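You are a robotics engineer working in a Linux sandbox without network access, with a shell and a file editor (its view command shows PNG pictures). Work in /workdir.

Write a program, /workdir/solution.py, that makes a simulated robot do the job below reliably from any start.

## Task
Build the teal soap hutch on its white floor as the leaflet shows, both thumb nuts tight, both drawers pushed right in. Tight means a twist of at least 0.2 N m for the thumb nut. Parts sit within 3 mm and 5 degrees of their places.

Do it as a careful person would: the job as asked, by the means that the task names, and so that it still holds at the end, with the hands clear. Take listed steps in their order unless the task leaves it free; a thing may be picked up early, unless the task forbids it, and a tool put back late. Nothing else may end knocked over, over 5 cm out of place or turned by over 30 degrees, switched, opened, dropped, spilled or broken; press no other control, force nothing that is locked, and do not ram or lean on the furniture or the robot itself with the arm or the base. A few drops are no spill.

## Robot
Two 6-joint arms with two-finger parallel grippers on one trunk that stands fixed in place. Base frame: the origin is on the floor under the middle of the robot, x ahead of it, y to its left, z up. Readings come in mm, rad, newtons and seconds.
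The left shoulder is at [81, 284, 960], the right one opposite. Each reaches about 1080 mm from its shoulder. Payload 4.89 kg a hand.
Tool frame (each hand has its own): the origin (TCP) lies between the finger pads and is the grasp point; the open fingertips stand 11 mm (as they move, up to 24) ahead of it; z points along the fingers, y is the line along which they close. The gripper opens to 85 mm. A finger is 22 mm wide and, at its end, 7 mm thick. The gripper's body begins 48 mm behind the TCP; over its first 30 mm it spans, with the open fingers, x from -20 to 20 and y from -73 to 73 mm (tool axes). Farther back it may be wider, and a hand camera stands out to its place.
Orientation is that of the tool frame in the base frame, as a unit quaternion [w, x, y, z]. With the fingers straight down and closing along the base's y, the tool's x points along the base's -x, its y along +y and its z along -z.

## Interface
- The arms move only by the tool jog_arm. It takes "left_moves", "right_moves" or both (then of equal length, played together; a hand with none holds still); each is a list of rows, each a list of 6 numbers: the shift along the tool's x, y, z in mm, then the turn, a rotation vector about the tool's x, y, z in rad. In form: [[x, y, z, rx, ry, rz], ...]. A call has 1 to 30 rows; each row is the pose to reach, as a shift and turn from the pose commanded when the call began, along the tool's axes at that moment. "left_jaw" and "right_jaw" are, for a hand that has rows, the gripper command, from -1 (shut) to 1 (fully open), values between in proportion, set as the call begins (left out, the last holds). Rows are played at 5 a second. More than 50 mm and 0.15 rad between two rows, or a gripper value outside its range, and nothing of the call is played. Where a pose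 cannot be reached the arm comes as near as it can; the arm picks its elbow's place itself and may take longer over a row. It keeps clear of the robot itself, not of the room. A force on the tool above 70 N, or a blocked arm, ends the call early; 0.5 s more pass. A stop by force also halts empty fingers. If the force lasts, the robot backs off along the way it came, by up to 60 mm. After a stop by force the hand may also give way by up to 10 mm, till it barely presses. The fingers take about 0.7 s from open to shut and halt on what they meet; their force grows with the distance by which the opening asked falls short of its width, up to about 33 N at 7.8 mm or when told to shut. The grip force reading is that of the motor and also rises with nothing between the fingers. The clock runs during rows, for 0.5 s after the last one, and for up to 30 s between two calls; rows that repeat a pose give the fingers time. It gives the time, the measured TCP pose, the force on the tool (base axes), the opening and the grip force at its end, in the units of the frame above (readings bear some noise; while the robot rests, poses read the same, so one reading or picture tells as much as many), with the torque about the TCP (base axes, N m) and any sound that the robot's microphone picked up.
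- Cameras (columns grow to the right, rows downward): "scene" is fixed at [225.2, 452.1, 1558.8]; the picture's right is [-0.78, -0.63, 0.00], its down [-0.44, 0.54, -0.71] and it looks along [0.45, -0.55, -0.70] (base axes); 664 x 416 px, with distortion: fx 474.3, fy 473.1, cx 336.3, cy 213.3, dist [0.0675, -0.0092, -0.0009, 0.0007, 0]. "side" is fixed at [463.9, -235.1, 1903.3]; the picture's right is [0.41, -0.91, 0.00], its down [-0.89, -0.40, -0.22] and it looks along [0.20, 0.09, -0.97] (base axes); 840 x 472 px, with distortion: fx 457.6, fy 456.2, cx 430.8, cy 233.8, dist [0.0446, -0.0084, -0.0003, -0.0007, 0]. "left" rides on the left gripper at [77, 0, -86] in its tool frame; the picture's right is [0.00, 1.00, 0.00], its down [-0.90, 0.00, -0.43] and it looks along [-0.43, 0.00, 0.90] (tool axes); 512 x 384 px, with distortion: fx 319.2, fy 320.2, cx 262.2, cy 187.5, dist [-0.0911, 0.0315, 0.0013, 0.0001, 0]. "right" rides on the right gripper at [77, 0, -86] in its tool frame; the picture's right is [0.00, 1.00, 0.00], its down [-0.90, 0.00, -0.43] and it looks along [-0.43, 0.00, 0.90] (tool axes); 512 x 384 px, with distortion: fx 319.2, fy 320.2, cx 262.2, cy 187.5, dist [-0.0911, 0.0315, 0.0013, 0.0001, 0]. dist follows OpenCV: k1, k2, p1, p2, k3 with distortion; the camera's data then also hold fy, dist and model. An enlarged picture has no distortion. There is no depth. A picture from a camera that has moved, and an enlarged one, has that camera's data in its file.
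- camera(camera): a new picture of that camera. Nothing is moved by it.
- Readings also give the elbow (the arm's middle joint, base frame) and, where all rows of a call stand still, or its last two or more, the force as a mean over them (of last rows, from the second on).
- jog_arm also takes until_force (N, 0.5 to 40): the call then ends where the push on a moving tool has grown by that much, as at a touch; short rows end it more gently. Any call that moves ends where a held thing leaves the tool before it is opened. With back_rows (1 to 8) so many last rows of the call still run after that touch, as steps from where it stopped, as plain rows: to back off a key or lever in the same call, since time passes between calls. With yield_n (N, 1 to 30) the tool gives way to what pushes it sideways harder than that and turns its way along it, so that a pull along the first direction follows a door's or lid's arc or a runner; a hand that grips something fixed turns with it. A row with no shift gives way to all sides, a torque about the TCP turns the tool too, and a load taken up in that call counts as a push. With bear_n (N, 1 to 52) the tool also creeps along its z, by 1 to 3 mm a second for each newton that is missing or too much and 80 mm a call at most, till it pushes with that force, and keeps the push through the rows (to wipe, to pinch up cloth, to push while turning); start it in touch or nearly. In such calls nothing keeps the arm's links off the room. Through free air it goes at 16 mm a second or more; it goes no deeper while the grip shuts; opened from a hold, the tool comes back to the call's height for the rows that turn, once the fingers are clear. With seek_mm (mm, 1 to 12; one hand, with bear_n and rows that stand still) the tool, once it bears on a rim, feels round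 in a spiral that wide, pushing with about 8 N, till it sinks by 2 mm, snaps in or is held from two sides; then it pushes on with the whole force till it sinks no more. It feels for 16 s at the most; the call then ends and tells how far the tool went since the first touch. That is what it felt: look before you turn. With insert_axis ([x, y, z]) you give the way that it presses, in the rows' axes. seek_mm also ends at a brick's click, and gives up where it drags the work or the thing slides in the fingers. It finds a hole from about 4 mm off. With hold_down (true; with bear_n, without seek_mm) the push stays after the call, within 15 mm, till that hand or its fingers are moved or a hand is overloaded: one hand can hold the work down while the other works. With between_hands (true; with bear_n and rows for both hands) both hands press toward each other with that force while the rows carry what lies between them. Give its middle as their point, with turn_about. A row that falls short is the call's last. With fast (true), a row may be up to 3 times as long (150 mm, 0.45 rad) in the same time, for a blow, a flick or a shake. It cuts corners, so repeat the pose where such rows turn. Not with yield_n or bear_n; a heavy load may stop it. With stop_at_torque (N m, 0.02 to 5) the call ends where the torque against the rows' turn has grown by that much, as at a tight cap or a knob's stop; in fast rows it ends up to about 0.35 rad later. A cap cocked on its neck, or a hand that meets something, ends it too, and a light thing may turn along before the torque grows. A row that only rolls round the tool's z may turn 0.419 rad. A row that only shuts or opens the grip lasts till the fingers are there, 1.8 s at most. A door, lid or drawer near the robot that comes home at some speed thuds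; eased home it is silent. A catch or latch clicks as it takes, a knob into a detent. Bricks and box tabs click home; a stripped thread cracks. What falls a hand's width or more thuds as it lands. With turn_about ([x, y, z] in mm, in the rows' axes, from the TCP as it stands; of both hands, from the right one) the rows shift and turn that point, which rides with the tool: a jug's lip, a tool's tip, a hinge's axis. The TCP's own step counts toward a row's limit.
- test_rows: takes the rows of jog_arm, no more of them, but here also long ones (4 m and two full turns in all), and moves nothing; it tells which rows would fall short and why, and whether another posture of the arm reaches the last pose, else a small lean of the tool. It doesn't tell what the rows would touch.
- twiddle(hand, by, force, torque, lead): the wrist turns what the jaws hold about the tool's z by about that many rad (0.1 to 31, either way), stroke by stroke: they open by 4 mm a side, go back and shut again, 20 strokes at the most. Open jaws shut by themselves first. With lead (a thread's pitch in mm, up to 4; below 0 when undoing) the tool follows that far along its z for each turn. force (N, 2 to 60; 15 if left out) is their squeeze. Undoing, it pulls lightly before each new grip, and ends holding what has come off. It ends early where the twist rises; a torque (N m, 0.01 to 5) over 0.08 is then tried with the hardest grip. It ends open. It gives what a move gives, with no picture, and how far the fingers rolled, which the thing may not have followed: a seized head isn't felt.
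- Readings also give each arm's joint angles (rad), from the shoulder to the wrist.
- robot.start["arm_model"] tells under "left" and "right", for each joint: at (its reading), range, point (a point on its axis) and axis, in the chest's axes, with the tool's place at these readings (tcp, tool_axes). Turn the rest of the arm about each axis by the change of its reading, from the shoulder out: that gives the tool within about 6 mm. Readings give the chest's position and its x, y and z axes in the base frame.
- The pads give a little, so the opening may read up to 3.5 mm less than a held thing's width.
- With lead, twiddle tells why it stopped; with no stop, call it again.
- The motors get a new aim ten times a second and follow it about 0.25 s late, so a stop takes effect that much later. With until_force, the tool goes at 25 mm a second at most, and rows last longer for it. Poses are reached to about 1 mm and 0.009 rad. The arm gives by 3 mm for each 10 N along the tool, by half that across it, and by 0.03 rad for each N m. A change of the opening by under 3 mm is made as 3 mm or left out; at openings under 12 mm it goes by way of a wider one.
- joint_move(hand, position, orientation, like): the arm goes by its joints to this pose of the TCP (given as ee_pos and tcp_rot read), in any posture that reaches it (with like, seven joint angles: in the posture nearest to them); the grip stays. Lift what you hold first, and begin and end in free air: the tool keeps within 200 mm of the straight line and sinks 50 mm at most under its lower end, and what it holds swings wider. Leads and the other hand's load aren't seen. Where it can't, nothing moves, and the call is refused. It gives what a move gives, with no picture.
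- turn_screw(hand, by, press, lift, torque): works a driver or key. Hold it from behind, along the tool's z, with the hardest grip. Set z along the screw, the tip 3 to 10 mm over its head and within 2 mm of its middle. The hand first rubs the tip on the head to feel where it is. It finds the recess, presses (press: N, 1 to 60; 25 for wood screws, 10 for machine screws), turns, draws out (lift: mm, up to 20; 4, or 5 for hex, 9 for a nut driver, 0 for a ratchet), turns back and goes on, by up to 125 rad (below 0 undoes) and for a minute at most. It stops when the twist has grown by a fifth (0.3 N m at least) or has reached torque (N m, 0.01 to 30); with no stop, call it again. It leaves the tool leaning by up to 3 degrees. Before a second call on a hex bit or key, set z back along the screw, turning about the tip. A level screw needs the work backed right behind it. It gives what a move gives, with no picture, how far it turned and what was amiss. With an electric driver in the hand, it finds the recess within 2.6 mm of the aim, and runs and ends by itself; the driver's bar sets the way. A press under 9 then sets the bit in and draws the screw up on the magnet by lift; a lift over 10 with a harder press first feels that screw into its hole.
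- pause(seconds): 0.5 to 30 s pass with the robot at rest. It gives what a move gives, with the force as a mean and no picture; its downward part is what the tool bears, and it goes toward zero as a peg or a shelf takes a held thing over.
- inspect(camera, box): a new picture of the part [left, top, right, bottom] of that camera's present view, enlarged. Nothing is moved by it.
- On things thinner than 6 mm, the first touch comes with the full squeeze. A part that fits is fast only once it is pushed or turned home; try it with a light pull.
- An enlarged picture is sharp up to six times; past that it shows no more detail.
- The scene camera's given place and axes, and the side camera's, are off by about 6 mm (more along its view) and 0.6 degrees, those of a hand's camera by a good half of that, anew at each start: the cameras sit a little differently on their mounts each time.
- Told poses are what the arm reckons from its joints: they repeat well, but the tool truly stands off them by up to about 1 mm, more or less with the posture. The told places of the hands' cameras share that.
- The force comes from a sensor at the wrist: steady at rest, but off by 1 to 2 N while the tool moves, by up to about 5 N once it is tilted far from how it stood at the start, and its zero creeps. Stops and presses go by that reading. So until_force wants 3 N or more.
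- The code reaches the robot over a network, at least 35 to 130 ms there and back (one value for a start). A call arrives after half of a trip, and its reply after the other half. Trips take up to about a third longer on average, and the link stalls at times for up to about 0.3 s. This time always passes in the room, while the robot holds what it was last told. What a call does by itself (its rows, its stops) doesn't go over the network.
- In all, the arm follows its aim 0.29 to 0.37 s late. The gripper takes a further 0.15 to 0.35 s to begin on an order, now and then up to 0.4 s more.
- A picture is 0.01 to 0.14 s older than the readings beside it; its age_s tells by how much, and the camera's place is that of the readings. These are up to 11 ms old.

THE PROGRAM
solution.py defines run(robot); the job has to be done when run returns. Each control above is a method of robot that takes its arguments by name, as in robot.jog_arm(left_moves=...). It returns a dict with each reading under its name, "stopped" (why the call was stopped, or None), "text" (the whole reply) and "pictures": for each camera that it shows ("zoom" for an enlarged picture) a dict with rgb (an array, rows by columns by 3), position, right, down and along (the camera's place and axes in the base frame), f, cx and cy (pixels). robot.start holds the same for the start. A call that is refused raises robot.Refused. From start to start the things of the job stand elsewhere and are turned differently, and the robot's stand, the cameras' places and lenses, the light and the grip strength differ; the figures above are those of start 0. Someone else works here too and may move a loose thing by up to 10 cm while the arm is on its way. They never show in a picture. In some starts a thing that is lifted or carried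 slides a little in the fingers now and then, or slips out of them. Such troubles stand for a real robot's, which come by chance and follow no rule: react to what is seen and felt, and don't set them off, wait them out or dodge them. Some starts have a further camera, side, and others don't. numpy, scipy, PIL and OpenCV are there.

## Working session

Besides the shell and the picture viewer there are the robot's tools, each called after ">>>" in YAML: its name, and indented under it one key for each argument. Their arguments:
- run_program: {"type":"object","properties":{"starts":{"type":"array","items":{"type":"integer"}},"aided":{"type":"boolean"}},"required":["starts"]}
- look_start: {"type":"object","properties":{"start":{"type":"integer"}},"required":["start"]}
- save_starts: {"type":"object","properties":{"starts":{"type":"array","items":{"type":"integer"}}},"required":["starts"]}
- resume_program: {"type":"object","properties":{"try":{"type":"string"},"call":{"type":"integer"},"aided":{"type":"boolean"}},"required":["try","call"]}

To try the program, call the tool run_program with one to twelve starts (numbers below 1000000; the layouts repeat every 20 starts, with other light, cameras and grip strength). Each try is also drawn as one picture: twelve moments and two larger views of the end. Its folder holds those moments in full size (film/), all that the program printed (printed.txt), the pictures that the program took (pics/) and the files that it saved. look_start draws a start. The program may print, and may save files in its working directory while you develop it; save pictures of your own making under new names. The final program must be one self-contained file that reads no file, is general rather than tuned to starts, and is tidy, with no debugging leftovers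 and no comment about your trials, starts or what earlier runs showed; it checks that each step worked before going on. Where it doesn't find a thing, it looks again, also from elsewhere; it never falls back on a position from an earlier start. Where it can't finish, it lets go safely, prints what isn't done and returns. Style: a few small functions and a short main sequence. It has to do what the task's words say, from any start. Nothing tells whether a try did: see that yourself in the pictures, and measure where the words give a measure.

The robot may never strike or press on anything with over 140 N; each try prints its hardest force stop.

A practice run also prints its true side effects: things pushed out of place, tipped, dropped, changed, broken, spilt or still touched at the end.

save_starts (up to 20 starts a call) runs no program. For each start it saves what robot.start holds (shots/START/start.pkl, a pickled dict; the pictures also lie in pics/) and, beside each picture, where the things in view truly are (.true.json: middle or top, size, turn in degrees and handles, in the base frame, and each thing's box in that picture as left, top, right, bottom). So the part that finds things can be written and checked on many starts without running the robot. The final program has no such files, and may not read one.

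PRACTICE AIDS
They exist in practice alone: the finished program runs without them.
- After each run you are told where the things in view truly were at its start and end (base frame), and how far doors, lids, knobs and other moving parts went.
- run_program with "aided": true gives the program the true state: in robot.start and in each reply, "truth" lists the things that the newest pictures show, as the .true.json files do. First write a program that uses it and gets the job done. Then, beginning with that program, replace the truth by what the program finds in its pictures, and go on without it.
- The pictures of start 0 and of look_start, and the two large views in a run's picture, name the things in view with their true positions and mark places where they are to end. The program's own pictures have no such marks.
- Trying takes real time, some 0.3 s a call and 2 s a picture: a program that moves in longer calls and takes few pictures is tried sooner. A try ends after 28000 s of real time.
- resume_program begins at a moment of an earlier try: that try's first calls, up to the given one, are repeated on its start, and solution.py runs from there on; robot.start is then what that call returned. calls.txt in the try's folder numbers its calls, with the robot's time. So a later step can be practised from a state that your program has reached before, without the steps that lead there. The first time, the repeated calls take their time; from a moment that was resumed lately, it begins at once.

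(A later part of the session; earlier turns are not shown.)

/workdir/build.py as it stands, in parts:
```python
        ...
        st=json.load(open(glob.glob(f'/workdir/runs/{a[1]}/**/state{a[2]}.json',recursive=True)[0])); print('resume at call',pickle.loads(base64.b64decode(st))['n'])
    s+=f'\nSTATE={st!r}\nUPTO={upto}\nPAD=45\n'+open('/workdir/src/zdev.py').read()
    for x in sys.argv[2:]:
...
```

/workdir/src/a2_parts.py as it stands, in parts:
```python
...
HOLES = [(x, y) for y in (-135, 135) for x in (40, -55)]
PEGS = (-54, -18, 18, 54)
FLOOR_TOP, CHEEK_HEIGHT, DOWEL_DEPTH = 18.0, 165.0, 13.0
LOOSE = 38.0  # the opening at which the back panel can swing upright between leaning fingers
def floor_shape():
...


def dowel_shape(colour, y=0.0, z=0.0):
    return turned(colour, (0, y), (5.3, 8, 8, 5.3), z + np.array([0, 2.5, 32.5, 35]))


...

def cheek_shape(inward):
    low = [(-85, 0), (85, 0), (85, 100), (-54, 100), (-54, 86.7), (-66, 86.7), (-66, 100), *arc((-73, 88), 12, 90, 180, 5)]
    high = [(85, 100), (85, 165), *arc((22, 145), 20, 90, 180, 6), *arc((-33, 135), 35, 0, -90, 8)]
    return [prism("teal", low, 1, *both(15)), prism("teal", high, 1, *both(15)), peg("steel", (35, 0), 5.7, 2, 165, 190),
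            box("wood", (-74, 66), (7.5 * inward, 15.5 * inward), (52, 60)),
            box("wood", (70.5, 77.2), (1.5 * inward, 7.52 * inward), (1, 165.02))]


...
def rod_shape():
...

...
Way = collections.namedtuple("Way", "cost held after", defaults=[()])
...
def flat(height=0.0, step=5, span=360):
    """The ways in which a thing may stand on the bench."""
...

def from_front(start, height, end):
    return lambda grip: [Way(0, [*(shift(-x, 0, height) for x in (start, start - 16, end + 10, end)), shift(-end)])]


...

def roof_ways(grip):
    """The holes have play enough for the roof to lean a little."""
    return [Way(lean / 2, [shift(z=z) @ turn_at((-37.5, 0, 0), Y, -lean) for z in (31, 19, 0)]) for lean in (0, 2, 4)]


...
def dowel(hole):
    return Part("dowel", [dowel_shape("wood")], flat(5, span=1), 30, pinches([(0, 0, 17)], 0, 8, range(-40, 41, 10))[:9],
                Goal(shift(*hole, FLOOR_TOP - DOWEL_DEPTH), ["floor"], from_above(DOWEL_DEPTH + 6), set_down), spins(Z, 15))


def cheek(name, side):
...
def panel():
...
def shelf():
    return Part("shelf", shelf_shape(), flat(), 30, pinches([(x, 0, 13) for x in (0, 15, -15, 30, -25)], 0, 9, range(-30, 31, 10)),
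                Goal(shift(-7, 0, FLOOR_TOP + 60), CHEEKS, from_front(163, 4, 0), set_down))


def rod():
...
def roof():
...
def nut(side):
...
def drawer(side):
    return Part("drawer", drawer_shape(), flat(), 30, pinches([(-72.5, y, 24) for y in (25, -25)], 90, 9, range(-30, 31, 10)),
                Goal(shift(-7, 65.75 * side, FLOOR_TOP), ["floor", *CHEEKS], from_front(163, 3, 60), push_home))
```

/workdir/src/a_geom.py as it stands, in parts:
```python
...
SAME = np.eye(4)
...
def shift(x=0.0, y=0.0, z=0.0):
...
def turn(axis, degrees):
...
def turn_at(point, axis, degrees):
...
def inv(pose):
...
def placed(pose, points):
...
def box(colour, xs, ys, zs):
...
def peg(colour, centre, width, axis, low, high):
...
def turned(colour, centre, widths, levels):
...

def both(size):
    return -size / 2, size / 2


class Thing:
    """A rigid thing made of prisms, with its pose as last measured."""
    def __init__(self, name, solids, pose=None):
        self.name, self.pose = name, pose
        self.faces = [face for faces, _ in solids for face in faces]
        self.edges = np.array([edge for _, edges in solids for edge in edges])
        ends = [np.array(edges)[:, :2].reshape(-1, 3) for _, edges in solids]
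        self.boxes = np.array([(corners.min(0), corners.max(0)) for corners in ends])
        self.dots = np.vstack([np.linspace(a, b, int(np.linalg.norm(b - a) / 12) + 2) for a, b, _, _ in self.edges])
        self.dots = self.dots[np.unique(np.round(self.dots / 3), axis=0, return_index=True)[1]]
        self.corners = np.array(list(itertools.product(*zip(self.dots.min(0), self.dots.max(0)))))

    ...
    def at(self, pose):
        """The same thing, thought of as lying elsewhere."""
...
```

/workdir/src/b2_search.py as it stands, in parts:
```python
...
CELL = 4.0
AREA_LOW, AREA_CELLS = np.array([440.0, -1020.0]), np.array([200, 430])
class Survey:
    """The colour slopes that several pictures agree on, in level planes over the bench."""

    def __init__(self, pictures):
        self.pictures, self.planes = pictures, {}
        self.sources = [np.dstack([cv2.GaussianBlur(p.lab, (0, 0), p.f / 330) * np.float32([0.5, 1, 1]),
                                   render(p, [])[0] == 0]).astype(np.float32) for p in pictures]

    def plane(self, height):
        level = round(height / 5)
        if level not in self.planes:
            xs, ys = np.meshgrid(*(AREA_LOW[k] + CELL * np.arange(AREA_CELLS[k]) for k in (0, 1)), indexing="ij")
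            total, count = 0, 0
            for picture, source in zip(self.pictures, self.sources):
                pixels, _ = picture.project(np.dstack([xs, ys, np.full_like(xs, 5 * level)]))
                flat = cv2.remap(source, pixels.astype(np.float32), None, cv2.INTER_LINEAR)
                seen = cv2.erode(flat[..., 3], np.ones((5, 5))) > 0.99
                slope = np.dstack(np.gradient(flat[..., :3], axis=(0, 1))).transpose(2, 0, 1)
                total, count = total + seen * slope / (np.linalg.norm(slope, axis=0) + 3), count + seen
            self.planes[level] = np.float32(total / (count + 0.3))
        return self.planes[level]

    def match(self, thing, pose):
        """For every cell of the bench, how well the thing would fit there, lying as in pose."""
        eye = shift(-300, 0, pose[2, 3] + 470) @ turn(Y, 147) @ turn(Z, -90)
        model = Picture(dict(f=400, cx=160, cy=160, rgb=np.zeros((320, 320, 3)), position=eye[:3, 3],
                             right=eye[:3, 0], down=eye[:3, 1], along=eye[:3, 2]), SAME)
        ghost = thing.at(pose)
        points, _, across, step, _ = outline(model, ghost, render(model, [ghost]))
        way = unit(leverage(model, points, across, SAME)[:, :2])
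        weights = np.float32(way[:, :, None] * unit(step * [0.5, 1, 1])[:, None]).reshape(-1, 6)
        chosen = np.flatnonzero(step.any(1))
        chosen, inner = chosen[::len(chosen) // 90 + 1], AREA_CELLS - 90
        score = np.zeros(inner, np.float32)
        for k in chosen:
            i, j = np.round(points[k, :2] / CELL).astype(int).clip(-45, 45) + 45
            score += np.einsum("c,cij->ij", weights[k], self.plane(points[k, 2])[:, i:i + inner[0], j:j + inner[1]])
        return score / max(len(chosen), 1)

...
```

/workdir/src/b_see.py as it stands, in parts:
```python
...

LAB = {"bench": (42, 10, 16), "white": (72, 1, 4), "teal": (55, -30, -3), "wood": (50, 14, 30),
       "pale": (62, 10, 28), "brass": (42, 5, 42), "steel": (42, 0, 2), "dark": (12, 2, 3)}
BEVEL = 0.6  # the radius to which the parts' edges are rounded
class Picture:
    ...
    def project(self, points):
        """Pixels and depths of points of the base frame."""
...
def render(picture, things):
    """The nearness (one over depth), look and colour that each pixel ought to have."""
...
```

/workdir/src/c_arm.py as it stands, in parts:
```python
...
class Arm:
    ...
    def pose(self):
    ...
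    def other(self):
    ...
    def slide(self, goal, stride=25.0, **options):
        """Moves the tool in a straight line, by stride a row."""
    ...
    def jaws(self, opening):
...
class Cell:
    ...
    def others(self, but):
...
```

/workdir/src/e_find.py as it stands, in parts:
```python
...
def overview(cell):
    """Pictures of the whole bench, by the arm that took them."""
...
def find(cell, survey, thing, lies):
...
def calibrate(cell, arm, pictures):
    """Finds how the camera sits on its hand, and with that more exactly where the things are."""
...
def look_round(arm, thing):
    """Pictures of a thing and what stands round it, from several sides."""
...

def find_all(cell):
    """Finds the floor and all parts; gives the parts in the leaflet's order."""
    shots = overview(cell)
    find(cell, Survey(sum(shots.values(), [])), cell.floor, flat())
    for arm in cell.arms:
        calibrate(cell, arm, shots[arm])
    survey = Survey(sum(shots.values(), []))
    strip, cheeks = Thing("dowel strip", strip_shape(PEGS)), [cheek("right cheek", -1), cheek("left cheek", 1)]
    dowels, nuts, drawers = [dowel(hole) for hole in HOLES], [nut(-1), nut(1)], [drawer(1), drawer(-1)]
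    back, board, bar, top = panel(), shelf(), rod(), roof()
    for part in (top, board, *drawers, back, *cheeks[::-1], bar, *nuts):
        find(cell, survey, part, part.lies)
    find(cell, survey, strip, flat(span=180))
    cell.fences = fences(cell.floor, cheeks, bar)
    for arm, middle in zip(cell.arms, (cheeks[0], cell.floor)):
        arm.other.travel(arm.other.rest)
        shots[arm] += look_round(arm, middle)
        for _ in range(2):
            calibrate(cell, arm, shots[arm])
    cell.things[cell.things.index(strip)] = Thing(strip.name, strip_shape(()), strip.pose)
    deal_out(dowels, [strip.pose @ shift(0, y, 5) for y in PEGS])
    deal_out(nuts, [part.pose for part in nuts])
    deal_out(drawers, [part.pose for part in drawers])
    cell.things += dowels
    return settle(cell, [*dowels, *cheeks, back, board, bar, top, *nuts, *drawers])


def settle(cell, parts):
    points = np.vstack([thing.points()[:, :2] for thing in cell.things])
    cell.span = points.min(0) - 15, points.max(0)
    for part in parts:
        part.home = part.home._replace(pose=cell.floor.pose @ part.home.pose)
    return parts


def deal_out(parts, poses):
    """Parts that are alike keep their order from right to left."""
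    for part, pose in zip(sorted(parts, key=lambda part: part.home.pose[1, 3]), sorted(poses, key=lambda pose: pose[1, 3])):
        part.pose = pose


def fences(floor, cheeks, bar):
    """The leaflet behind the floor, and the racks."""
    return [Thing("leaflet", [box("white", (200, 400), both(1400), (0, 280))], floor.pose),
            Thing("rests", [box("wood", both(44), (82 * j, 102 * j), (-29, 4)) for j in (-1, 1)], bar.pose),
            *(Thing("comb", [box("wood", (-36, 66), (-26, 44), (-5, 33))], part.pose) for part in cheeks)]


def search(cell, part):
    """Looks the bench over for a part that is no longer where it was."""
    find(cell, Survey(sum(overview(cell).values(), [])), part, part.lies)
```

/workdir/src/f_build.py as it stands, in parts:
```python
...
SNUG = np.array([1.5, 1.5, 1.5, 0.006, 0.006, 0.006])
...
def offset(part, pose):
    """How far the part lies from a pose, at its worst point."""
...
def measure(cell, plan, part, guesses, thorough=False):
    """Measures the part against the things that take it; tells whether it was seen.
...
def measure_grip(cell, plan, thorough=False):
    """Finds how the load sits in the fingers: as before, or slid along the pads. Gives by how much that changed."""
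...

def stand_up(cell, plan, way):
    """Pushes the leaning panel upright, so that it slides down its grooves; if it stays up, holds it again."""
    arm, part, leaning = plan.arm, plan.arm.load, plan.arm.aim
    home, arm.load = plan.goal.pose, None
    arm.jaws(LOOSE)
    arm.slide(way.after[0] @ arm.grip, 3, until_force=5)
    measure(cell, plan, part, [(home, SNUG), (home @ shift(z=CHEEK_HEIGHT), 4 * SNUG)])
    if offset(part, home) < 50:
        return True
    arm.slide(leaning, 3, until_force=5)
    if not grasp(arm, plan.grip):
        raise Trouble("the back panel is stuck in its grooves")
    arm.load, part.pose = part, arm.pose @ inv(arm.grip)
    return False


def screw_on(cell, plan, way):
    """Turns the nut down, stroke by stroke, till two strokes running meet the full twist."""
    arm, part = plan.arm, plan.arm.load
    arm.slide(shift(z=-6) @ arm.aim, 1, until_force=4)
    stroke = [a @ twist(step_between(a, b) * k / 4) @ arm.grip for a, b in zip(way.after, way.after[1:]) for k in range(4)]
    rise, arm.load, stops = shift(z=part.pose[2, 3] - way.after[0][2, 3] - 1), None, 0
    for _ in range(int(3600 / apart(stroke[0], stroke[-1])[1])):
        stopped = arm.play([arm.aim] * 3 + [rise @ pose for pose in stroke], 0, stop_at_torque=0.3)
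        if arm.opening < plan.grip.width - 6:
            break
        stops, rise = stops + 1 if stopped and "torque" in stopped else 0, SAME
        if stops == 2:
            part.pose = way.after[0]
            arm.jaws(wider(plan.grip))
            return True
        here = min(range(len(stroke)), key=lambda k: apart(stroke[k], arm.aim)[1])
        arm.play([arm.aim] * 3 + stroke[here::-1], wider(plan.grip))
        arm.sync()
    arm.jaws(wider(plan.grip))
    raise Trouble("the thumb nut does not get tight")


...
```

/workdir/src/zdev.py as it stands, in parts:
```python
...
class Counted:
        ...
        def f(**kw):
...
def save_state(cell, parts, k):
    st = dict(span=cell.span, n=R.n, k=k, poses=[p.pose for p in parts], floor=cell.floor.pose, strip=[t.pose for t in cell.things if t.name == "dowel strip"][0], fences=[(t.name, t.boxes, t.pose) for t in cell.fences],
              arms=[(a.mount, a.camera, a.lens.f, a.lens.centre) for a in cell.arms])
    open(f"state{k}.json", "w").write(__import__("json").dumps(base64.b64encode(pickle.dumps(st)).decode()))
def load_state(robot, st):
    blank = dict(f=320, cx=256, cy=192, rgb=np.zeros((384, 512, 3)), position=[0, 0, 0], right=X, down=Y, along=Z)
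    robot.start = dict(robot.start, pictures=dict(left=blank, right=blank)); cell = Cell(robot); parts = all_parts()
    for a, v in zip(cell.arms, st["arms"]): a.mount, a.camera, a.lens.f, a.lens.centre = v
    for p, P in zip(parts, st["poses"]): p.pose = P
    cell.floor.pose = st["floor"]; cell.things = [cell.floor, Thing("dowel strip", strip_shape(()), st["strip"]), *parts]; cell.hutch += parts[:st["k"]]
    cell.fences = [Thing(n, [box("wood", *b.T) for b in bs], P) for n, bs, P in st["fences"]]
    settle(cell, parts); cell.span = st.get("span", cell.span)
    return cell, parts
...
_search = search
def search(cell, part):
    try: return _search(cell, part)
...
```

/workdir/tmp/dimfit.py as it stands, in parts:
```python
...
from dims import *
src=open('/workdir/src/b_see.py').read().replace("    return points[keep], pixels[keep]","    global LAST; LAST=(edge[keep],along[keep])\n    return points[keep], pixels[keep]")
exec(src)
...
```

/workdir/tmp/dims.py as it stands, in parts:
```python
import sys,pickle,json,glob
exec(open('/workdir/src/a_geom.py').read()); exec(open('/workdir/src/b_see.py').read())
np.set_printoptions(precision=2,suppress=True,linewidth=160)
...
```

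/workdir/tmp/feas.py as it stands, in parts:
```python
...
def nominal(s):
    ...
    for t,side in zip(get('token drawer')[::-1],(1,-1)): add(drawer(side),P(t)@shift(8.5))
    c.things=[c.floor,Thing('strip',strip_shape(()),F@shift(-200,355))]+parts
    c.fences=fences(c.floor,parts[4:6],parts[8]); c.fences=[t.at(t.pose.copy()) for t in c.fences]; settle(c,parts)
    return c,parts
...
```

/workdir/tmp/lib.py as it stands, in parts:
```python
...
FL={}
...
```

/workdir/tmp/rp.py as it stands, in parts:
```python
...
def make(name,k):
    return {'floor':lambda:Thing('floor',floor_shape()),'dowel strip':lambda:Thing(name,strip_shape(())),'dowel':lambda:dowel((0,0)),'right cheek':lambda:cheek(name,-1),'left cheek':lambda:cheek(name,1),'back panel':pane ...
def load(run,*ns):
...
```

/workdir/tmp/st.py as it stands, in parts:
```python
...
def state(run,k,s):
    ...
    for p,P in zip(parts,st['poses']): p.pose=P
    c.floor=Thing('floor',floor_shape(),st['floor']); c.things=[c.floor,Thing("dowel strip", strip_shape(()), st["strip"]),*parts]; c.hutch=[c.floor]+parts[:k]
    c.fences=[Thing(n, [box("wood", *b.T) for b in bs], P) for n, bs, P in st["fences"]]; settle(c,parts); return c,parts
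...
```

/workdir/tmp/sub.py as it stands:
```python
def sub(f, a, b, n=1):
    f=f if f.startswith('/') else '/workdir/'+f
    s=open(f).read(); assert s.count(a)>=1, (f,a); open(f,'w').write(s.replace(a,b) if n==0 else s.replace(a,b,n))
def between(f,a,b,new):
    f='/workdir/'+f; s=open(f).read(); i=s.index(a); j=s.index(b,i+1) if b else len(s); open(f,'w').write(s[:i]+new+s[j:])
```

View /workdir/tmp/m1.png

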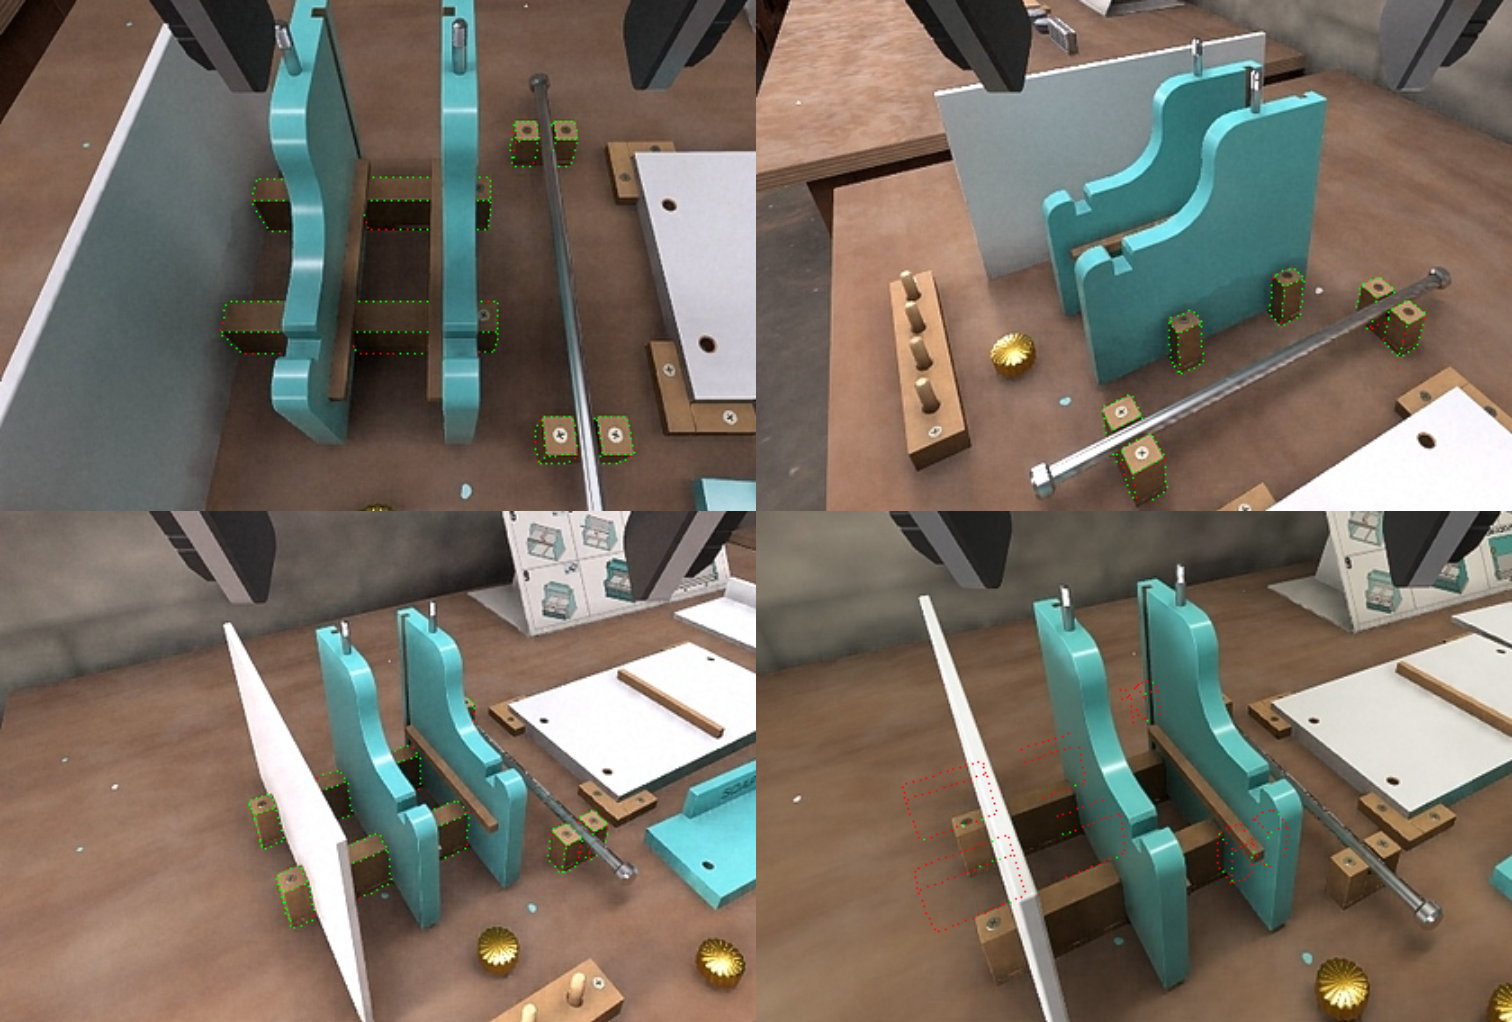

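```bash
cd /workdir/tmp; python - <<'E'
from sub import *
P='src/a2_parts.py'
between(P,'def dowel_shape','def cheek_shape','''def dowel_shape(colour, y=0.0):
    return turned(colour, (0, y), (5.3, 8, 8, 5.3), (0, 2.5, 32.5, 35))


def strip_shape():
    return [box("wood", both(30), both(160), (-5, 12.5)), *(peg("dark", (0, y), 10.3, 2, 12.5, 12.55) for y in PEGS),
            *(peg("white", (0, y), 7, 2, 12.5, 12.55) for y in (-72, 72))]


def comb_shape():
    return [box("wood", (x - 9, x + 9), ys, (-5, 34.5)) for x in (-24.5, 60.5) for ys in ((-22, -8), (8, 62), (78, 132), (139, 156.5))]


def rests_shape():
    return [box("wood", (6 * i, 22 * i), (90.5 * j, 108.5 * j), (-29, 3.5)) for i in (-1, 1) for j in (-1, 1)]


''')
between(P,'def from_front','def roof_ways','''def shelf_ways(grip):
    """Rolled, the shelf is narrower and can't catch the edge of a cheek; it is levelled between them."""
    level = [shift(-30, 0, 4), shift(z=4), SAME]
    return [Way(0, [shift(x, 0, 32) @ turn_at(4.3 * Z, X, roll) for x in (-165, -147, -30)] + level) for roll in (-13, 13)]


def drawer_ways(grip):
    return [Way(0, [*(shift(x, 0, 3) for x in (-163, -135, -60)), shift(-60)])]


def panel_ways(grip):
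    """The arms are too short to hold the panel upright over its grooves. It is set into their mouths
    leaning, one corner first, which eases that cheek outward and makes room for the other corner.
    Then it is drawn against the grooves' front walls and pushed upright by the loosened fingers."""
    steps = [shift(x, y, CHEEK_HEIGHT + z) @ turn_at(132 * Y, X, -roll) for x, y, z, roll in
             ((2, -2, 8, 2), (2, -2, -2.5, 2), (2, 2, -2.5, 1.5), (2, 2, -2, 0), (-1, 0, -3.5, 0))]
    loose = shift((LOOSE - grip.width) / 2)
    return [Way(lean / 3, [step @ turn_at(-3 * X, Y, -lean) for step in steps],
                [shift(z=CHEEK_HEIGHT - 3) @ tilt @ loose for tilt in (turn(Y, -lean), turn_at(grip.point, Y, -lean - 15))])
            for lean in range(9, 28, 3)]


''')
sub(P,'from_front(163, 4, 0)','shelf_ways'); sub(P,'from_front(163, 3, 60)','drawer_ways')
S='src/b2_search.py'
between(S,'    """The colour slopes','    def match','''    """The colour slopes that several pictures agree on, in level planes over the bench.

    What the known things hide is left out, and so are their own edges.
    """

    def __init__(self, pictures, known):
        self.pictures, self.planes, self.sources = pictures, {}, []
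        for picture in pictures:
            near, look, _ = render(picture, known)
            near[(look != np.roll(look, 1, 0)) | (look != np.roll(look, 1, 1))] = 1
            lab = cv2.GaussianBlur(picture.lab, (0, 0), picture.f / 330) * np.float32([0.5, 1, 1])
            self.sources.append(np.dstack([lab, cv2.dilate(near, np.ones((3, 3)))]))

    def plane(self, height):
        level = round(height / 5)
        if level not in self.planes:
            xs, ys = np.meshgrid(*(AREA_LOW[k] + CELL * np.arange(AREA_CELLS[k]) for k in (0, 1)), indexing="ij")
            total, count = 0, 0
            for picture, source in zip(self.pictures, self.sources):
                pixels, depth = picture.project(np.dstack([xs, ys, np.full_like(xs, 5 * level)]))
                view = cv2.remap(source, pixels.astype(np.float32), None, cv2.INTER_LINEAR, borderValue=(0, 0, 0, 1))
                seen = cv2.erode(np.uint8(view[..., 3] * np.maximum(depth - 8, 10) < 1), np.ones((3, 3)))
                slope = np.dstack(np.gradient(view[..., :3], axis=(0, 1))).transpose(2, 0, 1)
                total, count = total + seen * slope / (np.linalg.norm(slope, axis=0) + 3), count + seen
            self.planes[level] = np.float32(total / (count + 1.0))
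        return self.planes[level]

''')
E_='src/e_find.py'
between(E_,'def find_all','def settle','''def find_rack(cell, survey, name, solids, load, lies):
    """Finds a rack by its looks together with those of its load; gives its pose."""
    loaded = Thing(name, solids + load)
    find(cell, survey, loaded, lies)
    cell.things[-1] = Thing(name, solids, loaded.pose)
    return loaded.pose


def find_all(cell):
    """Finds the floor and all parts, the large ones first; gives the parts in the leaflet's order."""
    cheeks, back, board, bar, top = [cheek("right cheek", -1), cheek("left cheek", 1)], panel(), shelf(), rod(), roof()
    dowels, nuts, drawers = [dowel(hole) for hole in HOLES], [nut(-1), nut(1)], [drawer(1), drawer(-1)]
    shots = overview(cell)
    find(cell, Survey(sum(shots.values(), []), []), cell.floor, flat())
    for arm in cell.arms:
        calibrate(cell, arm, shots[arm])
    survey = Survey(sum(shots.values(), []), cell.things)
    for part in (top, board, *drawers, back, *cheeks[::-1]):
        find(cell, survey, part, part.lies)
    cell.fences = [Thing("leaflet", [box("white", (200, 400), both(1400), (0, 280))], cell.floor.pose)]
    for arm, middle in zip(cell.arms, (cheeks[0], cell.floor)):
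        arm.other.travel(arm.other.rest)
        shots[arm] += look_round(arm, middle)
        for _ in range(2):
            calibrate(cell, arm, shots[arm])
    cell.things.append(Thing("comb", comb_shape(), cheeks[0].pose))
    survey = Survey(sum(shots.values(), []), cell.things)
    for part in nuts:
        find(cell, survey, part, part.lies)
    bar.pose = find_rack(cell, survey, "rests", rests_shape(), rod_shape(), bar.lies)
    strip = find_rack(cell, survey, "dowel strip", strip_shape(), [dowel_shape("pale", y) for y in PEGS], flat(5, span=180))
    deal_out(dowels, [strip @ shift(0, y) for y in PEGS])
    deal_out(nuts, [part.pose for part in nuts])
    deal_out(drawers, [part.pose for part in drawers])
    cell.things += [bar, *dowels]
    return settle(cell, [*dowels, *cheeks, back, board, bar, top, *nuts, *drawers])


''')
between(E_,'def fences','def search','')
sub(E_,'Survey(sum(overview(cell).values(), []))','Survey(sum(overview(cell).values(), []), cell.others(part))')
B='src/f_build.py'
between(B,'def stand_up','    arm.slide(leaning','''def stand_up(cell, plan, way):
    """Pushes the leaning panel upright, so that it slides down its grooves.

    If a corner is not in its groove, or the panel stays up, the hand holds it again.
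    """
    arm, part, leaning = plan.arm, plan.arm.load, plan.arm.aim
    home, arm.load = plan.goal.pose, None
    arm.jaws(LOOSE)
    arm.slide(way.after[0] @ arm.grip, 3, until_force=5)
    measure(cell, plan, part, [(way.held[-1], 2 * SNUG)])
    feet = placed(inv(home) @ part.pose, part.corners)[:, 2].reshape(2, 2, 2).min((0, 2))
    print("  feet", feet - CHEEK_HEIGHT)
    if feet.max() < CHEEK_HEIGHT - 1.3:
        arm.slide(way.after[1] @ arm.grip, 3, until_force=5)
        measure(cell, plan, part, [(home, SNUG), (home @ shift(z=CHEEK_HEIGHT), 4 * SNUG)])
        if offset(part, home) < 50:
            return True
''')
sub(B,'''    arm.slide(shift(z=-6) @ arm.aim, 1, until_force=4)
''','''    arm.slide(shift(z=-6) @ arm.aim, 1, until_force=4)
    measure_grip(cell, plan)
    if abs(part.pose[2, 3] - way.held[-1][2, 3]) > 1.7:
        return False
''')
Z='src/zdev.py'
sub(Z,'''strip=[t.pose for t in cell.things if t.name == "dowel strip"][0], fences=[(t.name, t.boxes, t.pose) for t in cell.fences],''','''racks={t.name: t.pose for t in cell.things}, fences=[(t.name, t.boxes, t.pose) for t in cell.fences],''')
sub(Z,'''Thing("dowel strip", strip_shape(()), st["strip"]), *parts]''','''*(Thing(n, f(), st["racks"][n]) for n, f in (("dowel strip", strip_shape), ("comb", comb_shape), ("rests", rests_shape))), *parts]''')
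sub('tmp/rp.py',"Thing(name,strip_shape(()))","Thing(name,strip_shape()),'comb':lambda:Thing(name,comb_shape()),'rests':lambda:Thing(name,rests_shape())")
sub('tmp/st.py','''Thing("dowel strip", strip_shape(()), st["strip"]),*parts]''','''*(Thing(n, f(), st["racks"][n]) for n, f in (("dowel strip", strip_shape), ("comb", comb_shape), ("rests", rests_shape))),*parts]''')
sub('tmp/feas.py',"Thing('strip',strip_shape(()),F@shift(-200,355))]","Thing('dowel strip',strip_shape(),F@shift(-200,355,5)),Thing('comb',comb_shape(),parts[4].pose),Thing('rests',rests_shape(),parts[8].pose)]")
sub('tmp/feas.py',"c.fences=fences(c.floor,parts[4:6],parts[8]); c.fences=[t.at(t.pose.copy()) for t in c.fences];",'''c.fences=[Thing("leaflet", [box("white", (200, 400), both(1400), (0, 280))], F)];''')
E
cat mock.py; cat > sv.py <<'E'
from rp import *
import lib
runs=sorted(os.path.basename(os.path.dirname(f)) for f in glob.glob('/workdir/runs/02[2-9]*/snap0026.pkl')+glob.glob('/workdir/runs/021*25/snap0026.pkl'))
_c=lib.candidates
for run in runs[int(sys.argv[1])::2]:
    s=int(run.split('start')[1])%20; F=shift(*FL[s],740); t0=time.time()
    class A:
        mount=SAME; rest=None
        def travel(s,*a): pass
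    c=type('C',(Cell,),{'__init__':lambda s:None})(); c.arms=[A(),A()]; c.arms[0].other,c.arms[1].other=c.arms[::-1]; c.floor=Thing('floor',floor_shape()); c.things=[]
    ns=sorted(int(f[-8:-4]) for f in glob.glob(f'/workdir/runs/{run}/snap*'))[:12]; pics=load(run,*ns)[0]
    lib.overview=lambda c:{c.arms[0]:pics[0:4:2],c.arms[1]:pics[1:4:2]}; lib.look_round=lambda a,t:pics[4:8] if a is c.arms[0] else pics[8:]
    o=[run]
    def cands(cell,sv,th,lies):
        r=_c(cell,sv,th,lies); o.append(f"{th.name[:5]} "+"/".join(f"{s*100:.0f}" for s,p in r[:3])); return r
    lib.candidates=cands
    try:
        parts=find_all(c); e=lambda p,q:np.round((inv(c.floor.pose)@p.pose)[:2,3]-q,1)
        o+=[str(e(parts[0],(-200,301))),str(e(parts[3],(-200,409))),str(e(parts[8],(-5,215)))]
    except Trouble as e: o.append(str(e))
    print(*o,f'{time.time()-t0:.0f}s',flush=True)
E
(OMP_NUM_THREADS=1 python sv.py 0 > o0.txt &  OMP_NUM_THREADS=1 python sv.py 1 > o1.txt; wait); cat o0.txt o1.txt
```

```text
"""mock.py LAYOUT [drop=part:mode,...] : runs solution.py on a kinematic stand-in (no physics) to catch code errors"""
import sys,os,importlib.util
sys.path.insert(0,'/workdir/tmp')
from feas import *
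class Mock:
    class Refused(Exception): pass
    def __init__(s,layout,hooks=None):
        s.c,s.parts=nominal(layout); s.start=dict(s.c.reading); s.t=0; [setattr(p,'faces',[(a,b,'pale',d) for a,b,_,d in p.faces]) for p in s.parts[:4]]; LAB['pale']=(75,10,28); s.hooks=hooks or (lambda m,e,*a:None)
        s.pose={a.name:a.pose for a in s.c.arms}; s.open={a.name:85.0 for a in s.c.arms}; s.held={}; s.turns={}
    def reply(s,stopped=None):
        r=dict(t=s.t,stopped=stopped,text=stopped or '')
        for h,P in s.pose.items():
            r.update({h+'_ee_pos':P[:3,3].tolist(),h+'_tcp_rot':np.roll(Rotation.from_matrix(P[:3,:3]).as_quat(),1).tolist(),h+'_opening':s.open[h],h+'_gripper_force':0,h+'_ft_force':[0,0,0],h+'_ft_torque':[0,0,0]})
        return r
    def pause(s,seconds): return s.reply()
    def jog_arm(s,**o):
        h='left' if 'left_moves' in o else 'right'; rows=o[h+'_moves']; assert 1<=len(rows)<=30; s.t+=len(rows)/5+.5; P0=s.pose[h]; stopped=None
        prev=SAME
        for r in rows:
            d=step_between(prev,twist(r)); prev=twist(r)
            if np.linalg.norm(d[:3])>50 or np.linalg.norm(d[3:])>.15: raise s.Refused(f'row too long {d}')
        if h+'_jaw' in o:
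            want=(o[h+'_jaw']+1)*42.5
            if want<1 and h not in s.held:
                s.open[h]=0
                for p in s.parts:
                    g=np.array([(x,y,z) for x in (-9,0,9) for y in np.arange(-42,42.1,.25) for z in (5,12,19)]); ins=p.distance(placed(P0,g))<0
                    if ins.any() and abs(g[ins,1]).min()<2:
                        ys=np.unique(g[ins,1]); run=np.split(ys,np.flatnonzero(np.diff(ys)>.3)+1); run=min(run,key=lambda r:abs(r).min())
                        w={'dowel':8,'thumb nut':27,'rod':9.5}.get(p.name,np.ptp(run)); s.open[h]=w-1; s.held[h]=(p,inv(P0)@p.pose); s.hooks(s,'grasp',h,p)
            elif want>=1:
                s.open[h]=want
                if h in s.held:
                    p,_=s.held.pop(h); d=apart(p.pose,p.home.pose)[0]
                    homes=[q.home.pose for q in s.parts if q.name==p.name]; home=min(homes,key=lambda H:apart(p.pose,H)[0]); d=apart(p.pose,home)[0]
                    if d<18 or (p.name=='back panel' and p.pose[2,3]>900) or (p.name=='drawer' and d<70 and 0): p.pose=home
        if 'stop_at_torque' in o and h in s.held:
            p=s.held[h][0]; s.turns[p]=s.turns.get(p,0)+1
            if s.turns[p]>3: rows=rows[:8]; stopped='stopped in row 8: the torque grew'
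        for r in rows:
            if h in s.held and 'until_force' in o:
                p,G=s.held[h]; Q=P0@twist(r)@G; H=min([q.home.pose for q in s.parts if q.name==p.name],key=lambda H:apart(Q,H)[0])
                if Q[2,3]<p.pose[2,3] and ((apart(Q,H)[0]<80 and Q[2,3]<H[2,3]-.5) or p.at(Q).points()[:,2].min()<739.5): stopped='the force on the tool changed'; break
            s.pose[h]=P0@twist(r)
            if h in s.held:
                s.held[h][0].pose=s.pose[h]@s.held[h][1]
                if s.hooks(s,'carry',h,s.held[h][0]): s.held.pop(h); s.open[h]=0; stopped='the held thing left the tool'; break
            else:
                for p in s.parts:
                    if p.name=='drawer' and 'until_force' in o and abs(p.pose[2,3]-758)<8 and apart(p.pose,p.home.pose)[0]<70:
                        tip=placed(s.pose[h],[0,0,24]); 
                        if abs(tip[1]-p.pose[1,3])<10 and tip[2]<800 and tip[0]>p.pose[0,3]-80: p.pose=shift(min(tip[0]+80,p.home.pose[0,3]),*p.home.pose[1:3,3])
        s.hooks(s,'moved',h)
        return s.reply(stopped)
    def inspect(s,camera,box):
        a=[a for a in s.c.arms if a.name==camera][0]; k=min(512/(box[2]-box[0]),384/(box[3]-box[1])); P=s.pose[camera]@a.camera
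        w,h=512,384; box=[(box[0]+box[2])/2-256/k,(box[1]+box[3])/2-192/k]
        d=dict(f=a.lens.f*k,cx=(a.lens.centre[0]-box[0]+.5)*k-.5,cy=(a.lens.centre[1]-box[1]+.5)*k-.5,position=P[:3,3],right=P[:3,0],down=P[:3,1],along=P[:3,2],rgb=np.zeros((h,w,3)))
        p=Picture(dict(d,f=2*d['f'],cx=2*d['cx']+.5,cy=2*d['cy']+.5,rgb=np.zeros((2*h,2*w,3))),SAME); p.hands=[gripper(round(s.open[n])).at(s.pose[n]) for n in s.pose]
        _,look,col=render(p,s.c.things); col=col*(0.75+0.5*((look%997)/997))[...,None].astype(np.float32)
        d['rgb']=(cv2.resize(cv2.cvtColor(col,cv2.COLOR_Lab2RGB),(w,h),interpolation=cv2.INTER_AREA)*255).clip(0,255).astype(np.uint8)
        return dict(pictures=dict(zoom=d))
def go(layout,hooks=None):
    os.makedirs(f'/workdir/tmp/mk{layout}',exist_ok=True); os.chdir(f'/workdir/tmp/mk{layout}')
    spec=importlib.util.spec_from_file_location('sol','/workdir/solution.py'); m=importlib.util.module_from_spec(spec); spec.loader.exec_module(m)
    r=Mock(layout,hooks); m.run(r); print('TRUE',[round(float(min(offset(p,q.home.pose) for q in r.parts if q.name==p.name)),1) for p in r.parts])
if __name__=='__main__': go(int(sys.argv[1]))
021_start25 floor 90/54/31 roof 79/37/36 shelf 83/47/38 drawe 85/80/80 drawe 80/80/64 back  70/67/27 left  68/60/31 right 77/34/29 thumb 75/64/22 thumb 64/22/19 rests 67/38/25 dowel 61/60/36 [-0.2 -1.7] [-0.6 -1.7] [-0.9 -0.9] 60s
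022_start21 floor 95/66/42 roof 81/49/41 shelf 91/90/62 drawe 91/90/64 drawe 90/63/44 back  81/44/37 left  65/48/33 right 75/37/36 thumb 77/76/23 thumb 76/23/22 rests 76/45/30 dowel 63/62/32 [ 1.8 -1.9] [ 2.  -1.9] [ 0.5 -0.7] 57s
022_start32 floor 91/54/31 roof 93/38/32 shelf 80/48/48 drawe 92/88/66 drawe 88/66/34 back  72/40/31 left  65/59/39 right 77/41/28 thumb 75/74/22 thumb 74/22/21 rests 75/35/34 dowel 59/58/33 [-1.  -0.8] [-1.  -0.8] [-1.5 -0.2] 59s
022_start38 floor 92/61/39 roof 73/46/33 shelf 75/62/45 drawe 87/73/72 drawe 73/72/55 back  66/50/30 left  53/51/43 right 73/43/41 thumb 73/61/25 thumb 61/25/24 rests 68/40/32 dowel 60/60/42 [ 1.5 -2.6] [ 1.7 -2.6] [ 0.2 -1.5] 62s
022_start20 floor 93/55/37 roof 73/50/34 shelf 89/44/39 drawe 89/74/58 drawe 74/55/33 back  72/37/35 left  62/53/46 right 70/34/31 thumb 76/70/23 thumb 70/23/21 rests 70/45/41 dowel 62/45/39 [-1.  -0.6] [-1.1 -0.6] [-1.7 -0. ] 57s
022_start27 floor 91/58/30 roof 84/39/36 shelf 92/57/43 drawe 92/89/66 drawe 89/66/39 back  66/64/34 left  76/60/30 right 82/36/34 thumb 80/65/22 thumb 65/22/22 rests 71/42/34 dowel 62/37/37 [ 1.6 -3. ] [ 1.5 -3. ] [ 0.3 -1.2] 59s
022_start36 floor 93/60/46 roof 92/44/40 shelf 90/54/52 drawe 88/88/65 drawe 88/81/65 back  86/39/36 left  65/46/42 right 75/50/46 thumb 77/76/25 thumb 76/25/23 rests 78/36/35 dowel 63/48/32 [-1.2 -1.5] [-1.  -1.5] [-1.4 -0.7] 59s
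022_start42 floor 94/56/37 roof 80/36/31 shelf 80/63/62 drawe 89/87/72 drawe 87/72/35 back  82/45/37 left  69/65/50 right 73/33/24 thumb 71/67/21 thumb 67/21/21 rests 68/40/29 dowel 60/47/28 [ 2.7 -1. ] [ 2.9 -1. ] [ 1.1 -0.1] 60s
```

```bash
cd /workdir/tmp; python - <<'E'
from sub import *
G='src/a_geom.py'
sub(G,'''def both(size):''','''def moved(pose, solids):
    axes = pose[:3, :3]
    return [([(placed(pose, corners), axes @ normal, *look) for corners, normal, *look in faces],
             [(*placed(pose, (a, b)), axes @ one, axes @ other) for a, b, one, other in edges]) for faces, edges in solids]


def both(size):''')
sub(G,'self.name, self.pose = name, pose','self.name, self.solids, self.pose = name, solids, pose')
P='src/a2_parts.py'
between(P,'def dowel_shape','def strip_shape','''def dowel_shape():
    return [turned("wood", (0, 0), (5.3, 8, 8, 5.3), (0, 2.5, 32.5, 35))]


''')
sub(P,'[dowel_shape("wood")]','dowel_shape()')
sub('src/b_see.py','''"wood": (50, 14, 30),
       "pale": (62, 10, 28), "brass"''','''"wood": (50, 14, 30),
       "brass"''')
E_='src/e_find.py'
between(E_,'def find_rack','def settle','''def find_rack(cell, survey, rack, lies, slots):
    """Finds a rack by its looks together with those of the parts in its slots."""
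    loaded = Thing(rack.name, rack.solids + [solid for part, slot in slots.items() for solid in moved(slot, part.solids)])
    find(cell, survey, loaded, lies)
    for thing, slot in {rack: SAME, **slots}.items():
        thing.pose = loaded.pose @ slot
    cell.things[-1:] = rack, *slots


def find_all(cell):
    """Finds the floor and all parts, the large ones first; gives the parts in the leaflet's order."""
    right, left, back, board, bar, top = cheek("right cheek", -1), cheek("left cheek", 1), panel(), shelf(), rod(), roof()
    dowels, nuts, drawers = [dowel(hole) for hole in HOLES], [nut(-1), nut(1)], [drawer(1), drawer(-1)]
    shots = overview(cell)
    find(cell, Survey(sum(shots.values(), []), []), cell.floor, flat())
    for arm in cell.arms:
        calibrate(cell, arm, shots[arm])
    survey = Survey(sum(shots.values(), []), cell.things)
    for part in (top, board, *drawers):
        find(cell, survey, part, part.lies)
    find_rack(cell, survey, Thing("comb", comb_shape()), flat(5), {right: SAME, left: shift(0, 70), back: shift(5, 135.5) @ turn(Z, 90)})
    cell.fences = [Thing("leaflet", [box("white", (200, 400), both(1400), (0, 280))], cell.floor.pose)]
    for arm, middle in zip(cell.arms, (right, cell.floor)):
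        arm.other.travel(arm.other.rest)
        shots[arm] += look_round(arm, middle)
        for _ in range(2):
            calibrate(cell, arm, shots[arm])
    survey = Survey(sum(shots.values(), []), cell.things)
    for part in nuts:
        find(cell, survey, part, part.lies)
    find_rack(cell, survey, Thing("rests", rests_shape()), flat(29, 3, 180), {bar: SAME})
    find_rack(cell, survey, Thing("dowel strip", strip_shape()), flat(5, span=180), {part: shift(0, y) for part, y in zip(dowels, PEGS)})
    for alike in (dowels, nuts, drawers):
        deal_out(alike)
    return settle(cell, [*dowels, right, left, back, board, bar, top, *nuts, *drawers])


''')
between(E_,'def deal_out','def search','''def deal_out(parts):
    """Parts that are alike keep their order from right to left."""
    poses = sorted((part.pose for part in parts), key=lambda pose: pose[1, 3])
    for part, pose in zip(sorted(parts, key=lambda part: part.home.pose[1, 3]), poses):
        part.pose = pose


''')
sub('tmp/sv.py',"str(e(parts[8],(-5,215)))]","str(e(parts[8],(-5,215))),str(e(parts[4],(-20,279.5))),str(e(parts[5],(-20,349.5))),str(e(parts[6],(-15,415)))]")
E
(OMP_NUM_THREADS=1 python sv.py 0 > o0.txt &  OMP_NUM_THREADS=1 python sv.py 1 > o1.txt; wait); cat o0.txt o1.txt | sed 's/floor.*comb/comb/'
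```

```text
021_start25 comb 80/29/29 thumb 75/59/21 thumb 59/21/21 rests 67/39/25 dowel 85/85/52 [-0.  -1.6] [-0.2 -1.6] [-0.9 -0.9] [-0.1 -0.5] [ 0.4 -0.5] [-0.3 -0.9] 55s
022_start21 comb 82/39/22 thumb 78/74/24 thumb 74/24/23 rests 75/46/30 dowel 88/87/55 [ 1.5 -1.6] [ 1.3 -1.6] [ 0.5 -0.7] [-0. -0.] [ 0.4 -0.9] [ 0.3 -1.1] 56s
022_start32 comb 83/54/29 thumb 77/74/23 thumb 74/23/21 rests 75/33/33 dowel 88/88/52 [-1.3 -0.2] [-1.4 -0.2] [-1.4 -0.1] [ 0.  -0.1] [ 0.2 -0. ] [-0.4 -0.4] 56s
022_start38 comb 75/23/18 thumb 71/63/26 thumb 63/26/23 rests 68/40/32 dowel 79/78/53 [ 1.7 -2.5] [ 1.8 -2.5] [ 0.3 -1.5] [ 0.2 -0.1] [-0.2 -1.9] [-0.1 -2.5] 57s
022_start20 comb 75/36/22 thumb 76/71/21 thumb 71/21/21 rests 70/44/41 dowel 78/76/48 [-1.4 -0.4] [-1.7 -0.4] [-1.7 -0.1] [-0.2 -0.2] [-0.7  0.4] [-1.2  0.1] 55s
022_start27 comb 85/32/29 thumb 80/64/21 thumb 64/23/21 rests 71/41/35 dowel 91/91/60 [ 1.7 -2.9] [ 1.6 -2.9] [ 0.5 -1.1] [ 0.  -0.3] [ 0.5 -0.1] [ 0.4 -0.5] 57s
022_start36 comb 83/45/37 thumb 75/75/24 thumb 75/24/22 rests 78/47/35 dowel 88/60/58 [-1.4 -0.8] [-1.4 -0.8] [-1.3 -0.6] [-0.2 -0.2] [ 0.1 -0.5] [-0.7 -1.2] 55s
022_start42 comb 81/38/28 thumb 67/66/24 thumb 66/24/20 rests 68/39/26 dowel 84/49/36 [ 2.1 -0.4] [ 2.2 -0.4] [ 1.1 -0. ] [ 0.3 -0.2] [ 0.5 -0.4] [ 0.7 -0.1] 57s
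```

```bash
cd /workdir; python build.py dev; cd tmp; sed -i "s/p.name=='back panel' and p.pose\[2,3\]>900) or (p.name=='drawer' and d<70 and 0): p.pose=home/p.name=='back panel' and p.pose[2,3]>900 and 0): p.pose=home/" mock.py; python - <<'E'
from sub import *
sub('tmp/mock.py','''                for p in s.parts:
                    if p.name=='drawer' and''','''                for p in s.parts:
                    if p.name=='back panel' and p.pose[2,3]>900 and 'until_force' in o and np.linalg.norm(r[3:])>.2: p.pose=p.home.pose
                    if p.name=='drawer' and''')
E
(OMP_NUM_THREADS=1 PYTHONHASHSEED=1 python mock.py 7 > m.txt & OMP_NUM_THREADS=1 PYTHONHASHSEED=1 python mock.py 12 > m2.txt; wait); for f in m.txt m2.txt; do grep -E "plan|feet" $f | cut -c1-100| tr '\n' ';'; tail -n 3 $f | cut -c1-600; done
```

```text
1468 lines
 plan dowel: right cost 1.6 pt [0 0 17] tilt 0 lean 0 1.4s; plan dowel: right cost 1.5 pt [0 0 17] tilt 0 lean 0 1.4s; plan dowel: right cost 2.1 pt [0 0 17] tilt 10 lean 0 1.7s; plan dowel: right cost 2.1 pt [0 0 17] tilt 10 lean 0 2.0s; plan right cheek: right cost 0.9 pt [14 0 126] tilt 20 lean 0 0.1s; plan left cheek: right cost 1.3 pt [14 0 126] tilt 30 lean 0 0.2s; plan back panel: right cost 6.0 pt [0 0 126] tilt 30 lean 12 14.9s;  feet [-3.2 -3.2]; plan shelf: right cost 1.2 pt [0 0 13] tilt 10 lean 13 0.1s; plan rod: right cost 2.1 pt [0 -30 -9] tilt 10 lean 0 1.0s; plan roof: right cost 3.7 pt [0 0 4] tilt 20 lean 0 1.5s; plan thumb nut: right cost 6.1 pt [0 0 4] tilt 0 lean 0 3.2s;sol.Trouble: the thumb nut is not in its place
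 |  real 210s
TRUE [0.0, 0.0, 0.0, 0.0, 0.0, 0.0, 0.0, 0.0, 0.0, 0.0, 47.5, 307.4, 240.8, 585.6]
 plan dowel: right cost 2.2 pt [0 0 17] tilt 10 lean 0 1.4s; plan dowel: right cost 2.0 pt [0 0 17] tilt 0 lean 0 1.7s; plan dowel: right cost 2.5 pt [0 0 17] tilt 30 lean 0 1.3s; plan dowel: right cost 2.4 pt [0 0 17] tilt 20 lean 0 1.6s; plan right cheek: right cost 2.1 pt [-32 0 68] tilt 30 lean 0 0.2s; plan left cheek: left cost 2.0 pt [14 0 126] tilt 40 lean 0 0.1s; plan back panel: right cost 15.0 pt [0 -60 126] tilt 50 lean 18 3.7s;  feet [-4.8 -4.2]; plan shelf: right cost 1.3 pt [0 0 13] tilt 10 lean 13 0.1s; plan rod: right cost 2.3 pt [0 30 -9] tilt 20 lean 0 0.9s; plan roof: right cost 15.4 pt [0 -30 4] tilt 30 lean 4 1.7s; plan thumb nut: right cost 6.4 pt [0 0 4] tilt 40 lean 0 1.9s;sol.Trouble: the thumb nut is not in its place
 |  real 213s
TRUE [0.0, 0.0, 0.0, 0.0, 0.0, 0.0, 0.0, 0.0, 0.0, 0.0, 47.7, 311.0, 225.4, 396.9]
```

```bash
cd /workdir/tmp; sed -i "s/Q\[2,3\]<H\[2,3\]-.5) or/Q[2,3]<H[2,3]-.5+7*(p.name=='thumb nut')) or/" mock.py; (OMP_NUM_THREADS=1 PYTHONHASHSEED=1 python mock.py 7 > m.txt & OMP_NUM_THREADS=1 PYTHONHASHSEED=1 python mock.py 12 > m2.txt; wait); for f in m.txt m2.txt; do tail -n 2 $f | cut -c1-600; done
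```

```text
0#26:0.0 1#50:0.0 2#74:0.0 3#98:0.0 4#122:0.0 5#145:0.0 6#169:0.0 7#202:0.0 8#228:0.0 9#253:0.0 10#279:0.0 11#313:0.0 12#348:0.0 13#377:0.0 end #408 |  real 159s
TRUE [0.0, 0.0, 0.0, 0.0, 0.0, 0.0, 0.0, 0.0, 0.0, 0.0, 0.0, 0.0, 0.0, 0.0]
0#49:0.0 1#73:0.0 2#100:0.0 3#124:0.0 4#147:0.0 5#171:0.0 6#194:0.0 7#227:0.0 8#253:0.0 9#278:0.0 10#301:0.0 11#334:0.0 12#367:0.0 13#396:0.0 end #427 |  real 153s
TRUE [0.0, 0.0, 0.0, 0.0, 0.0, 0.0, 0.0, 0.0, 0.0, 0.0, 0.0, 0.0, 0.0, 0.0]
```

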